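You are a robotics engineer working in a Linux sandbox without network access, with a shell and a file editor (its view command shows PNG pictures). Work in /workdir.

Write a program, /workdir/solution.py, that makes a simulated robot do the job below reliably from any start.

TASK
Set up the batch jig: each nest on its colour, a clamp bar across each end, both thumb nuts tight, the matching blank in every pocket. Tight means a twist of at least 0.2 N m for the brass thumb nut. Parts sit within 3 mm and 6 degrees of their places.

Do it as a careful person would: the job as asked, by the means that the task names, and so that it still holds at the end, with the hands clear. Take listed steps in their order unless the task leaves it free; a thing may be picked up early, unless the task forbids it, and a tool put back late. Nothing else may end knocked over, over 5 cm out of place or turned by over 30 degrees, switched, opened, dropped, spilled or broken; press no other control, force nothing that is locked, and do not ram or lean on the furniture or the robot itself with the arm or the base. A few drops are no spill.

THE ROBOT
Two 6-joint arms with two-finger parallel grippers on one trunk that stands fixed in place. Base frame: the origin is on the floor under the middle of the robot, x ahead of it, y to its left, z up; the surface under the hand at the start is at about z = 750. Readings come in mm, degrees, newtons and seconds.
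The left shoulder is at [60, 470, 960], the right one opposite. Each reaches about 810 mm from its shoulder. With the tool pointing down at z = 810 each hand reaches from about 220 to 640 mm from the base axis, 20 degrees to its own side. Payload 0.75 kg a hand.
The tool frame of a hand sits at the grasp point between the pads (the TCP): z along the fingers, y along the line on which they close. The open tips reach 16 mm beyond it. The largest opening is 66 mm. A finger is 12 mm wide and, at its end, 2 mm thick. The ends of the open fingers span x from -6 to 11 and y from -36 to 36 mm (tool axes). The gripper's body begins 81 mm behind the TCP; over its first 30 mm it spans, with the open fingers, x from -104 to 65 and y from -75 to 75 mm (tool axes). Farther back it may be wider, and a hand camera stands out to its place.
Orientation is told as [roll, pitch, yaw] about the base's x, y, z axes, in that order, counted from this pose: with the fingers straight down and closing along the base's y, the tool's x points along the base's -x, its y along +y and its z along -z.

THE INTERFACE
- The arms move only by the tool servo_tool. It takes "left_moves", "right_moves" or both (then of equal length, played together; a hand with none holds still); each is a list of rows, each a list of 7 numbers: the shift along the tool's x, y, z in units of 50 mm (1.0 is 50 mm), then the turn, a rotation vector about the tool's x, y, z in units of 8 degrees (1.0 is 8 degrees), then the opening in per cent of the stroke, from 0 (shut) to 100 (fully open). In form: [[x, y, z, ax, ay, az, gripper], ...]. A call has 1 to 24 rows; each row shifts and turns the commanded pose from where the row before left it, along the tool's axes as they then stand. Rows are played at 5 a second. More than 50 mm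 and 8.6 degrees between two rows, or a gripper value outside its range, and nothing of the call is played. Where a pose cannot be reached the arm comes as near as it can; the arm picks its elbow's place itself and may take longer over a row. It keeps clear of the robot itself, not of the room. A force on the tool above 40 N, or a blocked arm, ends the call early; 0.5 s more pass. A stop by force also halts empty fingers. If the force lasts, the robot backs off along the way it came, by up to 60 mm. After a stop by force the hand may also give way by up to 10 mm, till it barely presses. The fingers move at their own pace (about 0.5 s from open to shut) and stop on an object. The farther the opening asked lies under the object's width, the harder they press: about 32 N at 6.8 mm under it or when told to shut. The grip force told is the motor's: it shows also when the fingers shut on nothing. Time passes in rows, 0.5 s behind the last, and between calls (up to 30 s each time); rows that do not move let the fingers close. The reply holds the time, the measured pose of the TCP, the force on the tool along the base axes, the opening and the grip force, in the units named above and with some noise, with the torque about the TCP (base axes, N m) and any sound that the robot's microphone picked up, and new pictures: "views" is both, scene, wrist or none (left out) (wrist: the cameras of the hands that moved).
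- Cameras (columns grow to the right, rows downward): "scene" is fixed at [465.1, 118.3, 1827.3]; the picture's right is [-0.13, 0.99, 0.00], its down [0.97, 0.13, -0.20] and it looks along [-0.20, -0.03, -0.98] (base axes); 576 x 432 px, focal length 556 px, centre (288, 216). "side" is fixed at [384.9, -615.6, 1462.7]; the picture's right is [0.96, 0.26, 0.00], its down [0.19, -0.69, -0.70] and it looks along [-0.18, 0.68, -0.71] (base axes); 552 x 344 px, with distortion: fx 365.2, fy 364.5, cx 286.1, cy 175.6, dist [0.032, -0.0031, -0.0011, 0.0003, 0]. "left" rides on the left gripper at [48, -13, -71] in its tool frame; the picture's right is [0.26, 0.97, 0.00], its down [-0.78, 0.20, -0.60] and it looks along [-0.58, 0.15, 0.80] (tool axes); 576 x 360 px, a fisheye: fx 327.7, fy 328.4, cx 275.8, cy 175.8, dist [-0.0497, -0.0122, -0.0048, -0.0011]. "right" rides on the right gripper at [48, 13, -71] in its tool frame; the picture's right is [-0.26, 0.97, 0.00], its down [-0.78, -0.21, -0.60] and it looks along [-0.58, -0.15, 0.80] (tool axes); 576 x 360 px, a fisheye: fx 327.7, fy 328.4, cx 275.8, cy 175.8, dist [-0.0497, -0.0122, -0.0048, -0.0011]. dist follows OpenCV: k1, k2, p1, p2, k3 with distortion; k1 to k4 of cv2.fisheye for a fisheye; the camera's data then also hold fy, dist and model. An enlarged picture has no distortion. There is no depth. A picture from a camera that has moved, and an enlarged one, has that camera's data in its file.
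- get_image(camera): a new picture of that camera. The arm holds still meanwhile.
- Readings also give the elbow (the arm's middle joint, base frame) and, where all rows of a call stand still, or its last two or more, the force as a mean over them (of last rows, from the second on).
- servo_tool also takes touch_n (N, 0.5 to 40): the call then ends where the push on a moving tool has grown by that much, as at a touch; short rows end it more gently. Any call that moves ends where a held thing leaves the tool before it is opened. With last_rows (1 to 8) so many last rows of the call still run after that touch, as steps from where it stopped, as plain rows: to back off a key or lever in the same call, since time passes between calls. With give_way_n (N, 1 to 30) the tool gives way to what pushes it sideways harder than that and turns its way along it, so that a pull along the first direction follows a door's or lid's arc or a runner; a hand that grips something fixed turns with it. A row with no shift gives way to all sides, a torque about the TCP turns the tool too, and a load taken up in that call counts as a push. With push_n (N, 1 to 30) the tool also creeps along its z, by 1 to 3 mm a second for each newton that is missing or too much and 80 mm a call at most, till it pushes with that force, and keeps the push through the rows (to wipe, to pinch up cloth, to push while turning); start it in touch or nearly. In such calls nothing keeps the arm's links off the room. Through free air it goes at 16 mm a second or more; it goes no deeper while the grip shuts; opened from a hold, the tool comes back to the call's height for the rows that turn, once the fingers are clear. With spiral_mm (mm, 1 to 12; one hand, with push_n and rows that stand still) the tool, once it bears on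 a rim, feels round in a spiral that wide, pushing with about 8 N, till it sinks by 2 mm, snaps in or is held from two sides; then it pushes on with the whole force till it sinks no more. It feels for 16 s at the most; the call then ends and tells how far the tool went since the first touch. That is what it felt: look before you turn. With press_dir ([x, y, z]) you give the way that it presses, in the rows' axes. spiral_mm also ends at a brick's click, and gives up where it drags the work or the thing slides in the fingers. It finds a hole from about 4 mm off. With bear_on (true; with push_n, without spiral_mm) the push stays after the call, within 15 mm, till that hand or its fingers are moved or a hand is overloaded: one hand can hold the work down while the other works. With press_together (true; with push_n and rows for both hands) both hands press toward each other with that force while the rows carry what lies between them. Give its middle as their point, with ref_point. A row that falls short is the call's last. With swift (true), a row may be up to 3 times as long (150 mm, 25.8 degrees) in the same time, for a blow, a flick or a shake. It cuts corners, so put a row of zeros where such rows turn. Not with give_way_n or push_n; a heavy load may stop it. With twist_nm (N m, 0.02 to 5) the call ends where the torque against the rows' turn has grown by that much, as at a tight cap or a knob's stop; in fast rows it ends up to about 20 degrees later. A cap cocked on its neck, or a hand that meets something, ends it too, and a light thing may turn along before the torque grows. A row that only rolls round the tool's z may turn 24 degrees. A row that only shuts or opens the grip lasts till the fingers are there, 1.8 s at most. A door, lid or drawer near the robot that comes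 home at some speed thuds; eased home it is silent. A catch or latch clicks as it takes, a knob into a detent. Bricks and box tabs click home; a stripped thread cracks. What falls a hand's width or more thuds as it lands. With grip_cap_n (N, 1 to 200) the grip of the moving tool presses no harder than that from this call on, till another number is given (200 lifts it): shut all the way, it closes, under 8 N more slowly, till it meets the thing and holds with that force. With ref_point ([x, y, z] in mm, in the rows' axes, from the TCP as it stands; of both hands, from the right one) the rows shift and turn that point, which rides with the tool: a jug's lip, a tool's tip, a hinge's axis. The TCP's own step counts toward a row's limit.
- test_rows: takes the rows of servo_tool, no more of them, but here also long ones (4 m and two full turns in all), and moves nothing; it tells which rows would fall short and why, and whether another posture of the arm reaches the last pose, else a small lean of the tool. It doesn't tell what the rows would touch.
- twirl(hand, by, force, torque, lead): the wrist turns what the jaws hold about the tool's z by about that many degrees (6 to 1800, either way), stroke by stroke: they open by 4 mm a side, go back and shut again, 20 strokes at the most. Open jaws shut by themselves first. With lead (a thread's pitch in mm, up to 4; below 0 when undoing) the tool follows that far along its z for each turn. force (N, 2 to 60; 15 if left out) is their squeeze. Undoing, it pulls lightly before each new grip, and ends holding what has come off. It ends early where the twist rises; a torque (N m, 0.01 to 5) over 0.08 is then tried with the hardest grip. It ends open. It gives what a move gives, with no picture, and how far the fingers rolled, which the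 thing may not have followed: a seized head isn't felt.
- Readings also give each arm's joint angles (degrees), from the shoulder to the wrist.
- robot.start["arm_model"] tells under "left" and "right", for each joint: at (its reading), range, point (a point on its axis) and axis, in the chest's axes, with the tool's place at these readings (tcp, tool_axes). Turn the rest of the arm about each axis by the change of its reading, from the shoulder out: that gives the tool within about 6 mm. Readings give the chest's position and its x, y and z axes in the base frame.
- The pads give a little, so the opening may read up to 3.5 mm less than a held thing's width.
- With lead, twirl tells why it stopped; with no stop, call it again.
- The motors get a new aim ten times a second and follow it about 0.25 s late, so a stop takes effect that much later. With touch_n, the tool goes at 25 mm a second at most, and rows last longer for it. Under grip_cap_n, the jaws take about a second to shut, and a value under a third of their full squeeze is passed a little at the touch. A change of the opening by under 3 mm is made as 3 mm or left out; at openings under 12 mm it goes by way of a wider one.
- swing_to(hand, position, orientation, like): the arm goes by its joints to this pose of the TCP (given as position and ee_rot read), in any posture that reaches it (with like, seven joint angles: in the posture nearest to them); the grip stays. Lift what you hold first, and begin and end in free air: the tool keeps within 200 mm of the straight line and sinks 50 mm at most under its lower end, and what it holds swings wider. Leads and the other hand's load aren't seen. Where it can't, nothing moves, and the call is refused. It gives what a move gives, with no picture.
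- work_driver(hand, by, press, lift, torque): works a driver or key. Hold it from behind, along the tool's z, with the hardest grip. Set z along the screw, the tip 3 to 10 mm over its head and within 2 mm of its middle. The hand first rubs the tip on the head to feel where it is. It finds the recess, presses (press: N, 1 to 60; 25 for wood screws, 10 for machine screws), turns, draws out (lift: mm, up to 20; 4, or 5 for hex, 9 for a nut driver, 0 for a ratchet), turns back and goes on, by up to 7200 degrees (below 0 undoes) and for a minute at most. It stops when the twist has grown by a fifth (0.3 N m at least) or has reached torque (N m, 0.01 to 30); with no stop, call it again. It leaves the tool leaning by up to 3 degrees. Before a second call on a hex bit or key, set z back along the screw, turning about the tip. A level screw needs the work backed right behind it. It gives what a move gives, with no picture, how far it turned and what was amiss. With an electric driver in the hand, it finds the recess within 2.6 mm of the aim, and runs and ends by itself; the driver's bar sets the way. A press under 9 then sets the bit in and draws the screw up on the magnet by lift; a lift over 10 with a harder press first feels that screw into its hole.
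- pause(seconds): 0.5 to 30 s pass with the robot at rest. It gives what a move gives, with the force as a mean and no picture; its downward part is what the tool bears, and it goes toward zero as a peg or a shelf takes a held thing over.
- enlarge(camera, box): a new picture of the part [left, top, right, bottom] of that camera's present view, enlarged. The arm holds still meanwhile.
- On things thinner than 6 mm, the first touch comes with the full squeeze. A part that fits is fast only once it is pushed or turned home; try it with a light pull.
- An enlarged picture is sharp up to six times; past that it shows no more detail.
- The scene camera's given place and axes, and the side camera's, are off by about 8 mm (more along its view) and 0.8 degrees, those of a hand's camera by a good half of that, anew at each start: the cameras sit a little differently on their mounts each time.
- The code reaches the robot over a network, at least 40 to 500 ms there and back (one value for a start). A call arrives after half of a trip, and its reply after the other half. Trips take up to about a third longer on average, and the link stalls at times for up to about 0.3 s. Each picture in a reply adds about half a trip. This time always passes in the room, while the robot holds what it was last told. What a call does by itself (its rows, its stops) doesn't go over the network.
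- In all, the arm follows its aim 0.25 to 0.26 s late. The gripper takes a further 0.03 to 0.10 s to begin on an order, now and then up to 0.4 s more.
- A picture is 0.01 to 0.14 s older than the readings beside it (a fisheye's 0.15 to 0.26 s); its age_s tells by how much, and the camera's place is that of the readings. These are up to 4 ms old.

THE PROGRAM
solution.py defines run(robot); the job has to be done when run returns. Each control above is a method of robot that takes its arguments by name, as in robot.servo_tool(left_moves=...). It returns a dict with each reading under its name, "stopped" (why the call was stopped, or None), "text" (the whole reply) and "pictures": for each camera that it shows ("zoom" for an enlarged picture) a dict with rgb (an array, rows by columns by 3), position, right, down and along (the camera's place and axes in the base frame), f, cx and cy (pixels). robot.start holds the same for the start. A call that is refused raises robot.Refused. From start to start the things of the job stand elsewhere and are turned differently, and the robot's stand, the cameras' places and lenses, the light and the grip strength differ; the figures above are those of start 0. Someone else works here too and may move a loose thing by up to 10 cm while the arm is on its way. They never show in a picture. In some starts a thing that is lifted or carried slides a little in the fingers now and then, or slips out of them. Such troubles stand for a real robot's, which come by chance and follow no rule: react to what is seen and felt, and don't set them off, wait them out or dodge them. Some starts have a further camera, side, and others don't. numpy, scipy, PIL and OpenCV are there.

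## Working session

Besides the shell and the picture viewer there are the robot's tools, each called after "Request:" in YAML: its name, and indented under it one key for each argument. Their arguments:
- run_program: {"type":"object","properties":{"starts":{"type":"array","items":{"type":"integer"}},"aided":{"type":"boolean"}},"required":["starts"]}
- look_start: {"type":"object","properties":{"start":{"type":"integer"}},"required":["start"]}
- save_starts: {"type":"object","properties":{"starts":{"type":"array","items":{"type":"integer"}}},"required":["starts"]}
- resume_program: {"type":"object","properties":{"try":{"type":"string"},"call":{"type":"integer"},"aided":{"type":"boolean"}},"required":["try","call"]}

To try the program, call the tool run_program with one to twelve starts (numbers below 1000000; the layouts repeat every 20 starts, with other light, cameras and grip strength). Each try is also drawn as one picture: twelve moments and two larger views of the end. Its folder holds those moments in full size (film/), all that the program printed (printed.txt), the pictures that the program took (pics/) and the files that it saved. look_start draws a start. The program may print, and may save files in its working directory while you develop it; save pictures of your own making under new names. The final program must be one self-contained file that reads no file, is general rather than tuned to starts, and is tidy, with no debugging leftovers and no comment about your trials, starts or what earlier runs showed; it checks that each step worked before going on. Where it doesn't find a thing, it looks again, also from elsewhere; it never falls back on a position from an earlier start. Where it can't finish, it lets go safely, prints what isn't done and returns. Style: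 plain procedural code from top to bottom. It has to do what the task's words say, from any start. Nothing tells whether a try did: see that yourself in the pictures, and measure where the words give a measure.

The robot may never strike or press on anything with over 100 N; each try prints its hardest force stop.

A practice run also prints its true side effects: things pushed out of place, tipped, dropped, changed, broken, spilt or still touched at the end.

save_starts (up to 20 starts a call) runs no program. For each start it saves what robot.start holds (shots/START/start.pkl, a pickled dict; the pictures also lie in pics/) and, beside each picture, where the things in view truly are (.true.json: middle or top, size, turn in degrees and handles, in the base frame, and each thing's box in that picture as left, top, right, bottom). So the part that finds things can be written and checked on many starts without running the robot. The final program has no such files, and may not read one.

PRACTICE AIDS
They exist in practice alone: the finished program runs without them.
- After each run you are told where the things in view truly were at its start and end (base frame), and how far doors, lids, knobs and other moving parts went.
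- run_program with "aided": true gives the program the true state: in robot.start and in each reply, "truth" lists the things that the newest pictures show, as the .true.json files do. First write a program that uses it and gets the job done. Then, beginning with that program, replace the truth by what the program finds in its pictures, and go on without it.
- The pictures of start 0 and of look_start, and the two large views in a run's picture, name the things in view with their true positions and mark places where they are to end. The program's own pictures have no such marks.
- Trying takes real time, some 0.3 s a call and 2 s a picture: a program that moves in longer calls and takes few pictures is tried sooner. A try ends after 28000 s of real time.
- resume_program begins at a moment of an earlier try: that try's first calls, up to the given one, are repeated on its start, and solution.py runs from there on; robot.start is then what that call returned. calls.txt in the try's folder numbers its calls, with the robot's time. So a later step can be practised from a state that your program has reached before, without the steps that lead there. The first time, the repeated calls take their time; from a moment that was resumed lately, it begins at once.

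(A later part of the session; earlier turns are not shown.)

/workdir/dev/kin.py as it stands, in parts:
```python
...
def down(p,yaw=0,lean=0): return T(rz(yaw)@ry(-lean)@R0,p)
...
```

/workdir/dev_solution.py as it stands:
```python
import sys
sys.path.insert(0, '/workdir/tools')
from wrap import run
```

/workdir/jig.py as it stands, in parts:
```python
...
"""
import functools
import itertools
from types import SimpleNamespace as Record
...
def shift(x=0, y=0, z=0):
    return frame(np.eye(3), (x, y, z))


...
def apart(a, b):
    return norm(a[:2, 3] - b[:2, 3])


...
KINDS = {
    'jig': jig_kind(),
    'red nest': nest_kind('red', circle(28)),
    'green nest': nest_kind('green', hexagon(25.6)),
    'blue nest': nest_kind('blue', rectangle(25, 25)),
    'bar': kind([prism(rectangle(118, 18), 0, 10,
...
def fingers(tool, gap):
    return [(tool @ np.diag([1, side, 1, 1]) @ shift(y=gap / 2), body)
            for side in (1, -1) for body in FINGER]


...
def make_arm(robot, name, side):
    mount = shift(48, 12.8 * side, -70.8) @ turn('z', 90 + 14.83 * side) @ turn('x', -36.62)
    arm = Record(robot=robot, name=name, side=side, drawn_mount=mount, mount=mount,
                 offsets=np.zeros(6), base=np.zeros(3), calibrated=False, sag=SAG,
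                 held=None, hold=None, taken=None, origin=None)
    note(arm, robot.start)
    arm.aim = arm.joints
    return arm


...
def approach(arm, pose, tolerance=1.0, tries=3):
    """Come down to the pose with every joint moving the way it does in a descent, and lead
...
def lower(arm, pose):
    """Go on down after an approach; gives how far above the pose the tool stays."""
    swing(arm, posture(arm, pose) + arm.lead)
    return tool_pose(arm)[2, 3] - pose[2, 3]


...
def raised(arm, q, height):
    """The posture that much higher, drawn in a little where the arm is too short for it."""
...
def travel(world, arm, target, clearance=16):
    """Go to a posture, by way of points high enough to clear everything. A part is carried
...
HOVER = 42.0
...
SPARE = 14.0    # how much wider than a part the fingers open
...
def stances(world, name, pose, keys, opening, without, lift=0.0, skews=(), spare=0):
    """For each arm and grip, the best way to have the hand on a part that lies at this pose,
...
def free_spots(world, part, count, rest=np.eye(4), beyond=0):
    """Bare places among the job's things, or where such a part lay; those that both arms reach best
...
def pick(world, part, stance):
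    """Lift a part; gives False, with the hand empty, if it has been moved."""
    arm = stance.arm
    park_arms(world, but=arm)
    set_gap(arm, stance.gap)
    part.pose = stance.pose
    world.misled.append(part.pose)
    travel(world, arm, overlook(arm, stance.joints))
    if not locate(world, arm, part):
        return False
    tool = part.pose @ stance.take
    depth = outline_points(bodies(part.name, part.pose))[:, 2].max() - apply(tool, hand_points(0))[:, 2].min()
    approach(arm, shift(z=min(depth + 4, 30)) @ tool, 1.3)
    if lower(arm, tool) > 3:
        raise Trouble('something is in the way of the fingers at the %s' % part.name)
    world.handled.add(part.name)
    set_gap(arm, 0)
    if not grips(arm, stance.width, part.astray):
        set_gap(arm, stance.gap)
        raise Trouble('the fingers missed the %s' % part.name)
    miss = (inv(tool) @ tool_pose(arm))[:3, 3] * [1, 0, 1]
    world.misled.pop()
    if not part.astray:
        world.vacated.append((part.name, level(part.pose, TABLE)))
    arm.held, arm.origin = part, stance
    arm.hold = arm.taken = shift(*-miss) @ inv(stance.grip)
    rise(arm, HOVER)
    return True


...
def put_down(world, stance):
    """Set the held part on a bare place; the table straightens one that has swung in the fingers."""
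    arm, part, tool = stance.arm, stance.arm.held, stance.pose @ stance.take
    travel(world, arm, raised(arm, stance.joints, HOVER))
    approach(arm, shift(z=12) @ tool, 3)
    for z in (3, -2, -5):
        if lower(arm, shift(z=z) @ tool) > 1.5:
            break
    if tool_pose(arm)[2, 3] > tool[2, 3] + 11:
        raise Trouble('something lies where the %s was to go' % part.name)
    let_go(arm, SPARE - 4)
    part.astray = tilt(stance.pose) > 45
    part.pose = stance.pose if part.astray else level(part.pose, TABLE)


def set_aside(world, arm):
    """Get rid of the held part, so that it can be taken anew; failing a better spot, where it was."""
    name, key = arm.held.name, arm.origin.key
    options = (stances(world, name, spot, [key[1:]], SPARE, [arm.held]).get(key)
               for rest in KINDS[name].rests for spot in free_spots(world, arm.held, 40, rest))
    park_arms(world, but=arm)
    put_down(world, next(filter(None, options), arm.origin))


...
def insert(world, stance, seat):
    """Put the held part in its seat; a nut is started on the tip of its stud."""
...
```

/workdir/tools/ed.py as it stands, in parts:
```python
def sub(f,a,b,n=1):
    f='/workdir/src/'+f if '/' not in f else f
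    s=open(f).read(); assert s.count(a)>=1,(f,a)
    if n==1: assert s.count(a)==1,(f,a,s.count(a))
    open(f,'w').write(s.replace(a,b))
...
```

```bash
cd /workdir; sed -n 183,280p runs/045_start706/log.txt | cut -c1-200; echo; sed -n 136,166p runs/045_start717/log.txt | cut -c1-200
```

```text
 288  353.7     glide -> 8 rows, off [-0.3 -0.8  1.2  0.  -0.3  0.3] gap 24.8 
 292  357.7   approach -> miss [-0.51  0.35 -0.86 -0.1  -0.47  0.09] 
 293  358.6   lower -> short 0.18 drift [-0.22  0.71] F [-0.2, 1.2, -0.6] 
 294  359.6   lower -> short 1.18 drift [0.09 0.  ] F [-0.5, -0.3, 5.0] 
 295  360.5   lower -> short 4.18 drift [ 0.1 -0. ] F [-0.1, -2.1, 8.7] 
 298  363.6 put_down -> done (11 calls 0.0s)
 298  363.6 plan  
 298  363.6 plan -> nut SEAT [84.  0.] cost 0.13 | ('left', 'sides', 8, 0) q [35. 55. 47.  2. 69. 11.] 
 298  363.6 pick nut [369.6   0.8 750. ] h-59.9 t0.0 ('left', 'sides', 8, 0) q [57. 51. 64.  3. 57.  1.]
 305  373.5   locate -> True [368.6   0.2 751.4] h-59.9 t0.2  
 306  375.0   approach -> miss [-0.31  0.32 -0.66  0.03 -0.19  0.12] 
 307  376.0   lower -> short 0.82 drift [-0.53 -0.22] F [-0.2, 0.0, 0.6] 
 310  379.1 pick -> True gap 24.8 (12 calls 0.2s)
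 310  379.1 insert  
 311  381.9     glide -> 10 rows, off [ 0.1 -0.6  1.   0.3 -0.6 -0.2] gap 24.8 
 314  384.0   measure_hold -> change [-0.09 -0.06  0.44 -0.53  0.11 -0.04] share 0.77 gap 24.8  
 314  384.0   find_jig -> reach 0 share 0.83 n 522 moved [-1.3   0.1   0.88 -0.14  0.23 -0.02] 
 317  387.8   approach -> miss [-0.16 -0.38 -0.06  0.31  0.05  0.02] 
 319  389.0   measure_hold -> change [ 0.12  0.1  -0.18  0.18  0.    0.04] share 0.80 gap 24.8  
 319  389.0   find_jig -> reach 0 share 0.80 n 468 moved [ 0.09 -0.07 -0.19 -0.02 -0.12  0.09] 
 319  389.0   sideways -> 1.53 [-0.06 -1.55 14.23  0.04  0.18 -0.1 ] 
 323  393.4   approach -> miss [ 0.51 -0.24  1.05  0.25  0.16 -0.08] 
 325  394.6   measure_hold -> change [-0.04 -0.01  0.03 -0.02  0.05 -0.  ] share 0.81 gap 24.8  
 325  394.6   find_jig -> reach 0 share 0.80 n 472 moved [-0.1  -0.   -0.12 -0.03 -0.07  0.06] 
 325  394.6   sideways -> 0.98 [-0.98  0.09 13.81 -0.39  0.38  0.12] 
 326  396.1     lower -> short -0.48 drift [0.36 0.07] F [-0.3, -0.1, 0.1] 
 327  397.0     lower -> short 3.72 drift [1.08 0.27] F [0.0, 0.4, 9.1] 
 328  398.1     swing -> q5 1 M 0.00 at [552.5 135.  818.4] gap 24.3 F [0.7, -1.3, 9.3] 
 330  400.0     rise -> PULL 3.89 F [0.2, 0.6, -1.5] 
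 330  400.0   start_nut -> False lean 8 off [ 1.07  0.22 11.68]  
 334  403.1   measure_hold -> change [  4.89   0.     1.83   0.1  -14.12  -0.01] share 0.46 SLID 0.80 gap 24.3  
 334  403.1   find_jig -> reach 0 share 0.83 n 488 moved [-0.17  0.12  0.23  0.03  0.12 -0.01] 
 334  403.1     TROUBLE in approach : the left arm cannot get there
 334  403.1 PRINT Looking again: the left arm cannot get there
 338  408.2 set_aside  
 338  408.2   put_down  
 339  411.2       glide -> 10 rows, off [-0.1 -1.   1.2  0.3 -0.7 -0.5] gap 24.3 
 341  413.2     approach -> miss [-0.25  0.82 -0.63  0.25 -0.15 -0.08] 
 342  414.1     lower -> short 0.25 drift [0.11 0.19] F [-0.1, 0.3, 0.1] 
 343  415.1     lower -> short 3.35 drift [ 0.28 -0.42] F [-0.5, 1.3, 6.7] 
 346  418.2   put_down -> done 
 350  422.7 survey  
 360  425.4 survey -> jig [468.4 131.3 750. ] h1.7 t0.0 
      cube [555.2   3.3 750. ] h50.0 t0.0
      cube [409.7 -96.5 750. ] h1.4 t0.0
      nut [ 474.  -346.5  750. ] h-0.4 t0.0
      seal [560.5 -60.8 750. ] h2.3 t0.0
      hexagon [ 523. -167.  750.] h0.7 t0.0
      nut [374.8  -2.5 750. ] h-3.3 t0.0
      cube [361.  -73.2 750. ] h16.9 t0.0
      seal [ 385.6 -322.2  750. ] h-0.3 t0.0
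      seal [417.9 -51.6 750. ] h-0.6 t0.0
      hexagon [ 491.8 -102.2  750. ] h4.3 t0.0
      hexagon [ 443.2 -162.   750. ] h11.1 t0.0 (10 calls 4.1s)
 360  425.4 plan  
 360  425.4 plan -> nut SEAT [84.  0.] cost 0.30 | ('left', 'sides', 8, 0) q [ 33.  57.  44.   8.  73. -38.] 
 360  425.4 pick nut [374.8  -2.5 750. ] h11.7 t0.0 ('left', 'sides', 8, 0) q [59. 57. 51. -5. 69. 78.]
 364  437.8     TROUBLE in locate : the nut is not where it was
 364  437.8 PRINT Looking again: the nut is not where it was
 370  445.2 survey  
 380  448.0 survey -> jig [468.4 131.3 750. ] h1.7 t0.0 
      cube [555.2   3.3 750. ] h50.0 t0.0
      cube [409.7 -96.5 750. ] h1.4 t0.0
      hexagon [ 523. -167.  750.] h0.6 t0.0
      seal [560.6 -60.7 750. ] h0.4 t0.0
      nut [ 474.  -346.5  750. ] h0.1 t0.0
      cube [361.  -73.2 750. ] h16.7 t0.0
      nut [432.6 -13.2 750. ] h1.7 t0.0
      hexagon [ 491.7 -102.2  750. ] h4.5 t0.0
      seal [ 385.6 -322.2  750. ] h-0.2 t0.0
      seal [417.9 -51.5 750. ] h-1.3 t0.0
      hexagon [ 443.2 -162.   750. ] h11.0 t0.0 (10 calls 3.7s)
 380  448.0 plan  
 380  448.0 plan -> nut SEAT [84.  0.] cost 0.65 | ('left', 'sides', 16, 0) q [37. 49. 60. -5. 56. 31.] 
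 380  448.0 pick nut [432.6 -13.2 750. ] h-73.3 t0.0 ('left', 'sides', 16, 0) q [ 50.  57.  53.  10.  55. -22.]
 384  459.9   locate -> True [432.6 -13.4 751.3] h-73.3 t0.2  
 385  461.4   approach -> miss [ 0.38  0.06 -0.81 -0.22 -0.07  0.06] 
 386  462.4   lower -> short -1.21 drift [-0.97  0.82] F [-2.1, 1.2, 1.4] 
 389  465.5 pick -> True gap 24.8 (9 calls 0.1s)
 389  465.5 insert  
 390  468.0     glide -> 9 rows, off [ 0.1  0.7  0.9  0.3 -0.3 -0.3] gap 24.8 
 393  470.2   measure_hold -> change [ 0.1  -0.15  0.7  -1.    0.28 -0.05] share 0.75 gap 24.8  
 393  470.2   find_jig -> reach 0 share 0.81 n 485 moved [ 0.11  0.52  0.72 -0.45  0.06 -0.1 ] 
 394  471.9   approach -> miss [-0.41  1.21  0.33  0.18  0.24 -0.36] 
 396  473.2   measure_hold -> change [ 0.02 -0.02 -0.01 -0.02 -0.01  0.03] share 0.75 gap 24.8  
 396  473.2   find_jig -> reach 0 share 0.76 n 511 moved [-0.16 -0.22  0.39  0.21  0.39  0.13] 
 396  473.2   sideways -> 1.60 [-0.25  1.37 15.28 -0.31 -0.2   0.35] 
 398  475.9   approach -> miss [ 0.13  0.4   0.39 -0.07 -0.07  0.04] 
 400  477.1   measure_hold -> change [-0.02 -0.01  0.03 -0.03 -0.04 -0.03] share 0.80 gap 24.8  
 400  477.1   find_jig -> reach 0 share 0.78 n 514 moved [-0.04 -0.06 -0.24 -0.03 -0.03 -0.04] 
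 400  477.1   sideways -> 1.02 [-0.83 -0.72 14.81  0.15  0.04 -0.11] 
 401  478.8     lower -> short -0.07 drift [-0.05 -0.25] F [1.1, -0.1, 0.8] 
 402  479.7     lower -> short 3.62 drift [0.29 0.9 ] F [-3.8, 2.4, 4.7] 
 403  480.8     swing -> q5 23 M 0.20 at [547.  135.9 816.4] gap 24.8 F [-5.3, 4.8, 5.0] 
 405  482.7     rise -> PULL 0.45 F [3.8, -0.7, -13.2] 
 406  483.9     swing -> q5 -1 M 0.19 at [547.8 137.6 817.8] gap 25.4 F [0.0, 0.0, 2.0] 
 406  483.9   start_nut -> True lean 16 off [0.27 2.31 9.35]  
 411  488.6   find_jig -> reach 0 share 0.78 n 470 moved [ 0.02 -0.14 -0.19  0.16 -0.04  0.01] 

 224  273.1   find_jig -> reach 0 share 0.77 n 1160 moved [ 0.07  0.23  0.07  0.11  0.06 -0.04] 
 224  273.1   seat_sighting -> bar score 0.76 share 0.82 lie [-0.13  0.05 -0.91  0.69 -0.17 -0.27] IN  
 224  273.1 insert -> done (17 calls 0.5s)
 224  273.1 plan  
 224  273.1 plan -> bar SEAT [-84.   0.] cost 1.11 | ('right', 'sides', 0, 0) q [ 68.  55.  53.  -5.  74. -18.] 
 224  273.1 pick bar [ 314.1 -405.2  750. ] h-14.2 t0.0 ('right', 'sides', 0, 0) q [ 14.  15. 140.  -5.  27.  28.]
 228  278.7   locate -> True [ 314.5 -406.6  750.9] h-14.1 t1.0  
 231  282.3   approach -> miss [-1.01  0.27 -0.55 -0.06 -0.15 -0.19] 
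 232  283.2   lower -> short 1.00 drift [-0.65  0.08] F [1.8, 0.0, 1.7] 
 234  285.5   TROUBLE in pick : the fingers missed the bar
 234  285.5 PRINT Looking again: the fingers missed the bar
 242  294.6 survey  
 256  308.6   look_closer -> [ 295.49 -138.73  750.  ] ['hexagon 0.73 [ 286. -203.]', 'hexagon 0.73 [ 296. -139.]'] 
 260  313.0   look_closer -> [ 316.68 -285.51  750.  ] ['hexagon 0.66 [ 317. -286.]'] 
 260  313.0 survey -> jig [367.4  50.8 750. ] h-3.3 t0.0 
      cube [ 455.8 -110.3  750. ] h55.5 t0.0
      cube [ 303.9 -344.2  750. ] h-4.1 t0.0
      cube [295.2 -64.4 750. ] h62.2 t0.0
      seal [364.8 -81.5 750. ] h-0.4 t0.0
      seal [ 422.3 -168.7  750. ] h-2.5 t0.0
      nut [ 259.1 -308.   750. ] h5.3 t0.0
      nut [ 264.5 -259.   750. ] h4.6 t0.0
      seal [ 355.8 -204.8  750. ] h0.6 t0.0
      hexagon [ 286.3 -202.8  750. ] h-2.5 t0.0
      hexagon [ 295.6 -139.   750. ] h36.4 t0.0
      hexagon [ 316.9 -285.8  750. ] h43.1 t0.0
      bar [ 329.6 -498.9  750. ] h167.9 t0.0 (18 calls 4.5s)
 260  313.0 plan  
 260  313.0 plan -> bar SEAT [-84.   0.] cost 1.35 | ('right', 'sides', 0, 0) q [ 68.  55.  52.  -5.  74. -18.] 
 260  313.0 pick bar [ 329.6 -498.9  750. ] h-12.1 t0.0 ('right', 'sides', 0, 0) q [ -6.  16. 137.  -5.  29.   6.]
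 264  317.6   locate -> True [ 330.2 -503.7  751.1] h-11.9 t1.2  
```

```bash
cd /workdir; python - <<'EOF'
import sys; sys.path.insert(0,'tools')
from ed import sub
sub('src/a_head.py','import functools\n','import contextlib\nimport functools\n')
sub('src/d_arms.py','held=None, hold=None, taken=None, origin=None)','held=None, hold=None, taken=None, origin=None, tried=[])')
sub('src/h_handle.py','arm.held, arm.origin = part, stance','arm.held, arm.origin, arm.tried = part, stance, []')
sub('src/h_handle.py','''    """Set the held part on a bare place; the table straightens one that has swung in the fingers."""
    arm, part, tool = stance.arm, stance.arm.held, stance.pose @ stance.take
    travel(world, arm, raised(arm, stance.joints, HOVER))
    approach(arm, shift(z=12) @ tool, 3)
    for z in (3, -2, -5):
        if lower(arm, shift(z=z) @ tool) > 1.5:
            break
''','''    """Set the held part on a bare place; the table straightens one that has swung in the fingers.
    Next to its stand the robot may refuse to press it down."""
    arm, part, tool = stance.arm, stance.arm.held, stance.pose @ stance.take
    arm.tried.append(stance.pose)
    travel(world, arm, raised(arm, stance.joints, HOVER))
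    approach(arm, shift(z=12) @ tool, 3)
    with contextlib.suppress(Trouble):
        for z in (3, -2, -5):
            if lower(arm, shift(z=z) @ tool) > 1.5:
                break
''')
sub('src/h_handle.py','''    """Get rid of the held part, so that it can be taken anew; failing a better spot, where it was."""
    name, key = arm.held.name, arm.origin.key
    options = (stances(world, name, spot, [key[1:]], SPARE, [arm.held]).get(key)
               for rest in KINDS[name].rests for spot in free_spots(world, arm.held, 40, rest))
''','''    """Get rid of the held part, so that it can be taken anew: on a spot that has not been tried
    in vain, and failing that, where it was."""
    name, key = arm.held.name, arm.origin.key
    options = (stances(world, name, spot, [key[1:]], SPARE, [arm.held]).get(key)
               for rest in KINDS[name].rests for spot in free_spots(world, arm.held, 40, rest)
               if all(apart(spot, other) > 30 for other in arm.tried))
''')
EOF
python tools/build.py; awk 'length>120' jig.py; python -c "import jig"; python -m pyflakes jig.py 2>&1 | head; sed -n 1,12p runs/045_start712/calls.txt; grep -n "swing_to" runs/045_start712/calls.txt | sed -n 95,125p | cut -c1-160; ls runs/045_start712/ck | head -20
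```

```text
python3.13: No module named pyflakes
1 1.2 s pause
2 2.6 s pause
3 4.0 s pause
4 5.3 s pause
5 8.0 s swing_to
6 10.7 s swing_to
7 11.1 s get_image
8 11.7 s enlarge
9 12.3 s enlarge
10 12.8 s enlarge
11 13.4 s enlarge
12 14.0 s enlarge
183:183 258.3 s swing_to
186:186 262.1 s swing_to
187:187 263.4 s swing_to
188:188 265.9 s swing_to
197:197 277.5 s swing_to
200:200 280.8 s swing_to
201:201 281.9 s swing_to
203:203 284.3 s swing_to
204:204 285.5 s swing_to
206:206 290.4 s swing_to
209:209 293.6 s swing_to
210:210 294.7 s swing_to
211:211 295.9 s swing_to
214:214 299.3 s swing_to
215:215 300.4 s swing_to
216:216 301.5 s swing_to
218:218 303.9 s swing_to
219:219 305.1 s swing_to
223:223 313.0 s swing_to
226:226 316.2 s swing_to
227:227 317.4 s swing_to
228:228 318.6 s swing_to
229:229 319.7 s swing_to
231:231 322.1 s swing_to
232:232 323.3 s swing_to
234:234 328.1 s swing_to
235:235 329.3 s swing_to
236:236 330.4 s swing_to
237:237 331.5 s swing_to
240:240 335.7 s swing_to
241:241 336.9 s swing_to
0004.pkl
0067.pkl
0105.pkl
0137.pkl
0166.pkl
0187.pkl
0195.pkl
0221.pkl
0250.pkl
0278.pkl
0306.pkl
0334.pkl
0362.pkl
0390.pkl
0418.pkl
0446.pkl
0474.pkl
```

```bash
cd /workdir; echo /workdir/runs/045_start712/ck/0221.pkl > resume.txt; cp dev_solution.py solution.py
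```

```text
(no output)
```

Request:
resume_program:
  try: "045_start712"
  call: 221
  aided: false

```text
start 712: the program ran to its end; ended at 1229 s after 613 calls; force stops 0; side effects: none; picture: runs/046_start712/film.png
truly, at the start (base frame, mm): jig plate middle [313.0, 148.0, 771.0], turned -88.0 degrees; red nest middle [320.0, 375.0, 755.0], turned -2.0 degrees; brass seal middle [206.0, -155.0, 762.0], turned -154.0 degrees; brass seal middle [392.0, -138.0, 762.0], turned -176.0 degrees; brass seal middle [227.0, -257.0, 762.0], turned 129.0 degrees; blue nest middle [320.0, 447.0, 755.0], turned 4.0 degrees; aluminium cube middle [391.0, -22.0, 762.0], turned -9.0 degrees; aluminium cube middle [345.0, -36.0, 762.0], turned 109.0 degrees; aluminium cube middle [224.0, -50.0, 762.0], turned -29.0 degrees; green nest middle [320.0, 312.0, 755.0], turned 0.0 degrees; copper hexagon middle [299.0, -76.0, 762.0], turned -84.0 degrees; copper hexagon middle [292.0, -7.0, 762.0], turned -66.0 degrees; copper hexagon middle [378.0, -87.0, 762.0], turned 149.0 degrees; clamp bar middle [358.0, -184.0, 755.0], turned 3.0 degrees; clamp bar middle [355.0, -249.0, 755.0], turned 150.0 degrees; brass thumb nut middle [293.0, -127.0, 760.0], turned 175.0 degrees
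truly, at the end (base frame, mm): jig plate middle [313.0, 148.0, 771.0], turned -88.0 degrees; red nest middle [267.0, 147.0, 769.0], turned -88.0 degrees; brass seal middle [268.0, 147.0, 777.0], turned 64.0 degrees; brass seal middle [266.0, 194.0, 776.0], turned -171.0 degrees; brass seal middle [269.0, 100.0, 777.0], turned 32.0 degrees; blue nest middle [313.0, 149.0, 769.0], turned -88.0 degrees; aluminium cube middle [313.0, 149.0, 776.0], turned 2.0 degrees; aluminium cube middle [312.0, 196.0, 776.0], turned -178.0 degrees; aluminium cube middle [315.0, 102.0, 776.0], turned -88.0 degrees; green nest middle [358.0, 149.0, 769.0], turned -88.0 degrees; copper hexagon middle [358.0, 150.0, 776.0], turned -88.0 degrees; copper hexagon middle [357.0, 196.0, 776.0], turned -88.0 degrees; copper hexagon middle [359.0, 102.0, 776.0], turned 152.0 degrees; clamp bar middle [310.0, 232.0, 779.0], turned -178.0 degrees; clamp bar middle [315.0, 64.0, 779.0], turned -178.0 degrees; brass thumb nut middle [310.0, 232.0, 794.0], turned 26.0 degrees
 833 1229.0 END done 16/16 real 1432s cpu 28s
```

```bash
cd /workdir; cp dev/jig_041.py solution.py; head -30 runs/046_start712/log.txt | cut -c1-180; grep -n "TROUBLE\|PRINT\|REFUSED\|SOUND\|PULL\|wrench ->" runs/046_start712/log.txt | cut -c1-220; grep -n "find_jig\|def " jig.py | wc -l
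python - <<'EOF'
import ast
src=open('/workdir/jig.py').read(); t=ast.parse(src)
names=[n.id for n in ast.walk(t) if isinstance(n,ast.Name) and isinstance(n.ctx,ast.Load)]
print('unused defs',[n.name for n in t.body if isinstance(n,(ast.FunctionDef,ast.ClassDef)) and n.name not in names])
print('unused globals',[x.id for n in t.body if isinstance(n,ast.Assign) for tg in n.targets for x in ast.walk(tg) if isinstance(x,ast.Name) and x.id not in names])
for f in t.body:
    if isinstance(f,ast.FunctionDef):
        used={n.id for n in ast.walk(f) if isinstance(n,ast.Name) and isinstance(n.ctx,ast.Load)}
        un=[a.arg for a in f.args.args if a.arg not in used]+[n.id for n in ast.walk(f) if isinstance(n,ast.Name) and isinstance(n.ctx,ast.Store) and n.id not in used and n.id!='_']
        if un: print(f.name,un)
EOF
```

```text
 221  306.8 plan  
 221  306.8 plan -> bar STAGE [ 248.7 -117.1  750. ] h-90.0 t0.0 cost 5.29 | ('right', 'sides', 0, -22) q [ 63.  32. 104.  -2.  43. 151.] (0 calls 2.4s)
 221  306.8 pick bar [ 322.2 -189.1  750. ] h2.5 t0.0 ('right', 'sides', 0, -22) q [ 49.  27. 115.  -2.  38.  44.]
 225  314.6   locate -> True [ 323.5 -190.1  750.2] h2.4 t0.9  
 230  321.2   approach -> miss [-0.03 -0.2   0.12 -0.07  0.04  0.13] 
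 231  322.4   lower -> short -0.49 drift [-0.33  0.09] F [1.1, 0.4, 1.3] 
 234  326.0 pick -> True gap 17.7 (13 calls 0.2s)
 234  326.0 put_down  
 235  329.7     glide -> 14 rows, off [-0.1 -0.6  0.7 -0.1  0.  -0.3] gap 17.7 
 237  331.9   approach -> miss [-0.89 -0.64  0.63  0.07 -0.15  0.18] 
 238  333.1   lower -> short -1.61 drift [-0.38 -0.01] F [-0.1, 0.3, -0.1] 
 239  334.1   lower -> short 0.89 drift [-0.17  0.09] F [1.4, -1.1, 9.2] 
 239  334.1       REFUSED swing_to {'hand': 'right', 'position': [251.5, -98.4, 762.5], 'orientation': [1.5, -0.1, -86.3], 'like': [63.4, 32.4, 0.0, 104.5, -2.0, 42.4, 151.1]} it f
 239  334.1       TROUBLE in swing : a move was refused: it found no way there; nothing moved
 242  337.9 put_down -> done 
 242  337.9 plan  
 242  337.9 plan -> bar SEAT [-84.   0.] cost 3.19 | ('left', 'sides', 8, -22) q [  39.   25.  112.    4.   50. -144.] (0 calls 2.3s)
 242  337.9 pick bar [ 247.4 -118.3  750. ] h-90.1 t0.0 ('left', 'sides', 8, -22) q [ 71.  62.  44.   0.  67. -20.]
 249  351.2   locate -> True [ 245.2 -117.5  749.4] h-90.6 t0.8  
 252  355.4   approach -> miss [ 0.26 -0.64  0.44  0.05  0.05 -0.18] 
 253  356.5   lower -> short -0.93 drift [-0.08 -0.09] F [0.6, -0.2, 0.1] 
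 256  360.1 pick -> True gap 17.7 (14 calls 0.2s)
 256  360.1 insert  
 259  366.2     glide -> 15 rows, off [ 0.3  0.6 -0.9 -0.2 -0.1  0.9] gap 17.7 
 262  368.7   measure_hold -> change [ 0.58  0.29 -0.21  0.13 -0.68  0.42] share 0.76 gap 17.7  
 262  368.7   find_jig -> reach 0 share 0.85 n 962 moved [0.03 0.07 0.18 0.31 0.14 0.2 ] 
 266  374.2   approach -> miss [ 0.41  0.75 -0.09 -0.19 -0.    0.07] 
 268  375.6   measure_hold -> change [-0.3  -0.06  0.22 -0.32  0.07  0.13] share 0.73 gap 17.7  
 268  375.6   find_jig -> reach 0 share 0.81 n 640 moved [-0.06  0.36  0.51 -0.04  0.16  0.02] 
 268  375.6   sideways -> 0.61 [ 0.05  0.33 21.45  0.04  0.02 -0.14] 
13: 239  334.1       REFUSED swing_to {'hand': 'right', 'position': [251.5, -98.4, 762.5], 'orientation': [1.5, -0.1, -86.3], 'like': [63.4, 32.4, 0.0, 104.5, -2.0, 42.4, 151.1]} it found no way there; nothing moved
14: 239  334.1       TROUBLE in swing : a move was refused: it found no way there; nothing moved
55: 306  427.6     rise -> PULL 0.78 F [-0.6, -0.6, -14.2] 
93: 367  564.7   wrench -> 0.42 
115: 399  607.5     rise -> PULL 0.09 F [-0.7, 0.9, -8.2] 
152: 458  740.9   wrench -> 0.39 
425: 833 1229.0 PRINT The jig is set up.
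170
unused defs ['run']
unused globals []
```

```bash
cd /workdir; cp -r src dev/src_047; cp jig.py dev/jig_047.py; cp jig.py solution.py; grep -n "open(\|pickle\|truth\|import " solution.py
```

```text
7:import contextlib
8:import functools
9:import itertools
10:from types import SimpleNamespace as Record
12:import cv2
13:import numpy as np
14:from numpy.linalg import inv, norm
15:from scipy.optimize import least_squares
16:from scipy.spatial import ConvexHull
17:from scipy.spatial.transform import Rotation
926:    """Look at the jig from several postures and learn how the readings differ from the truth."""
```

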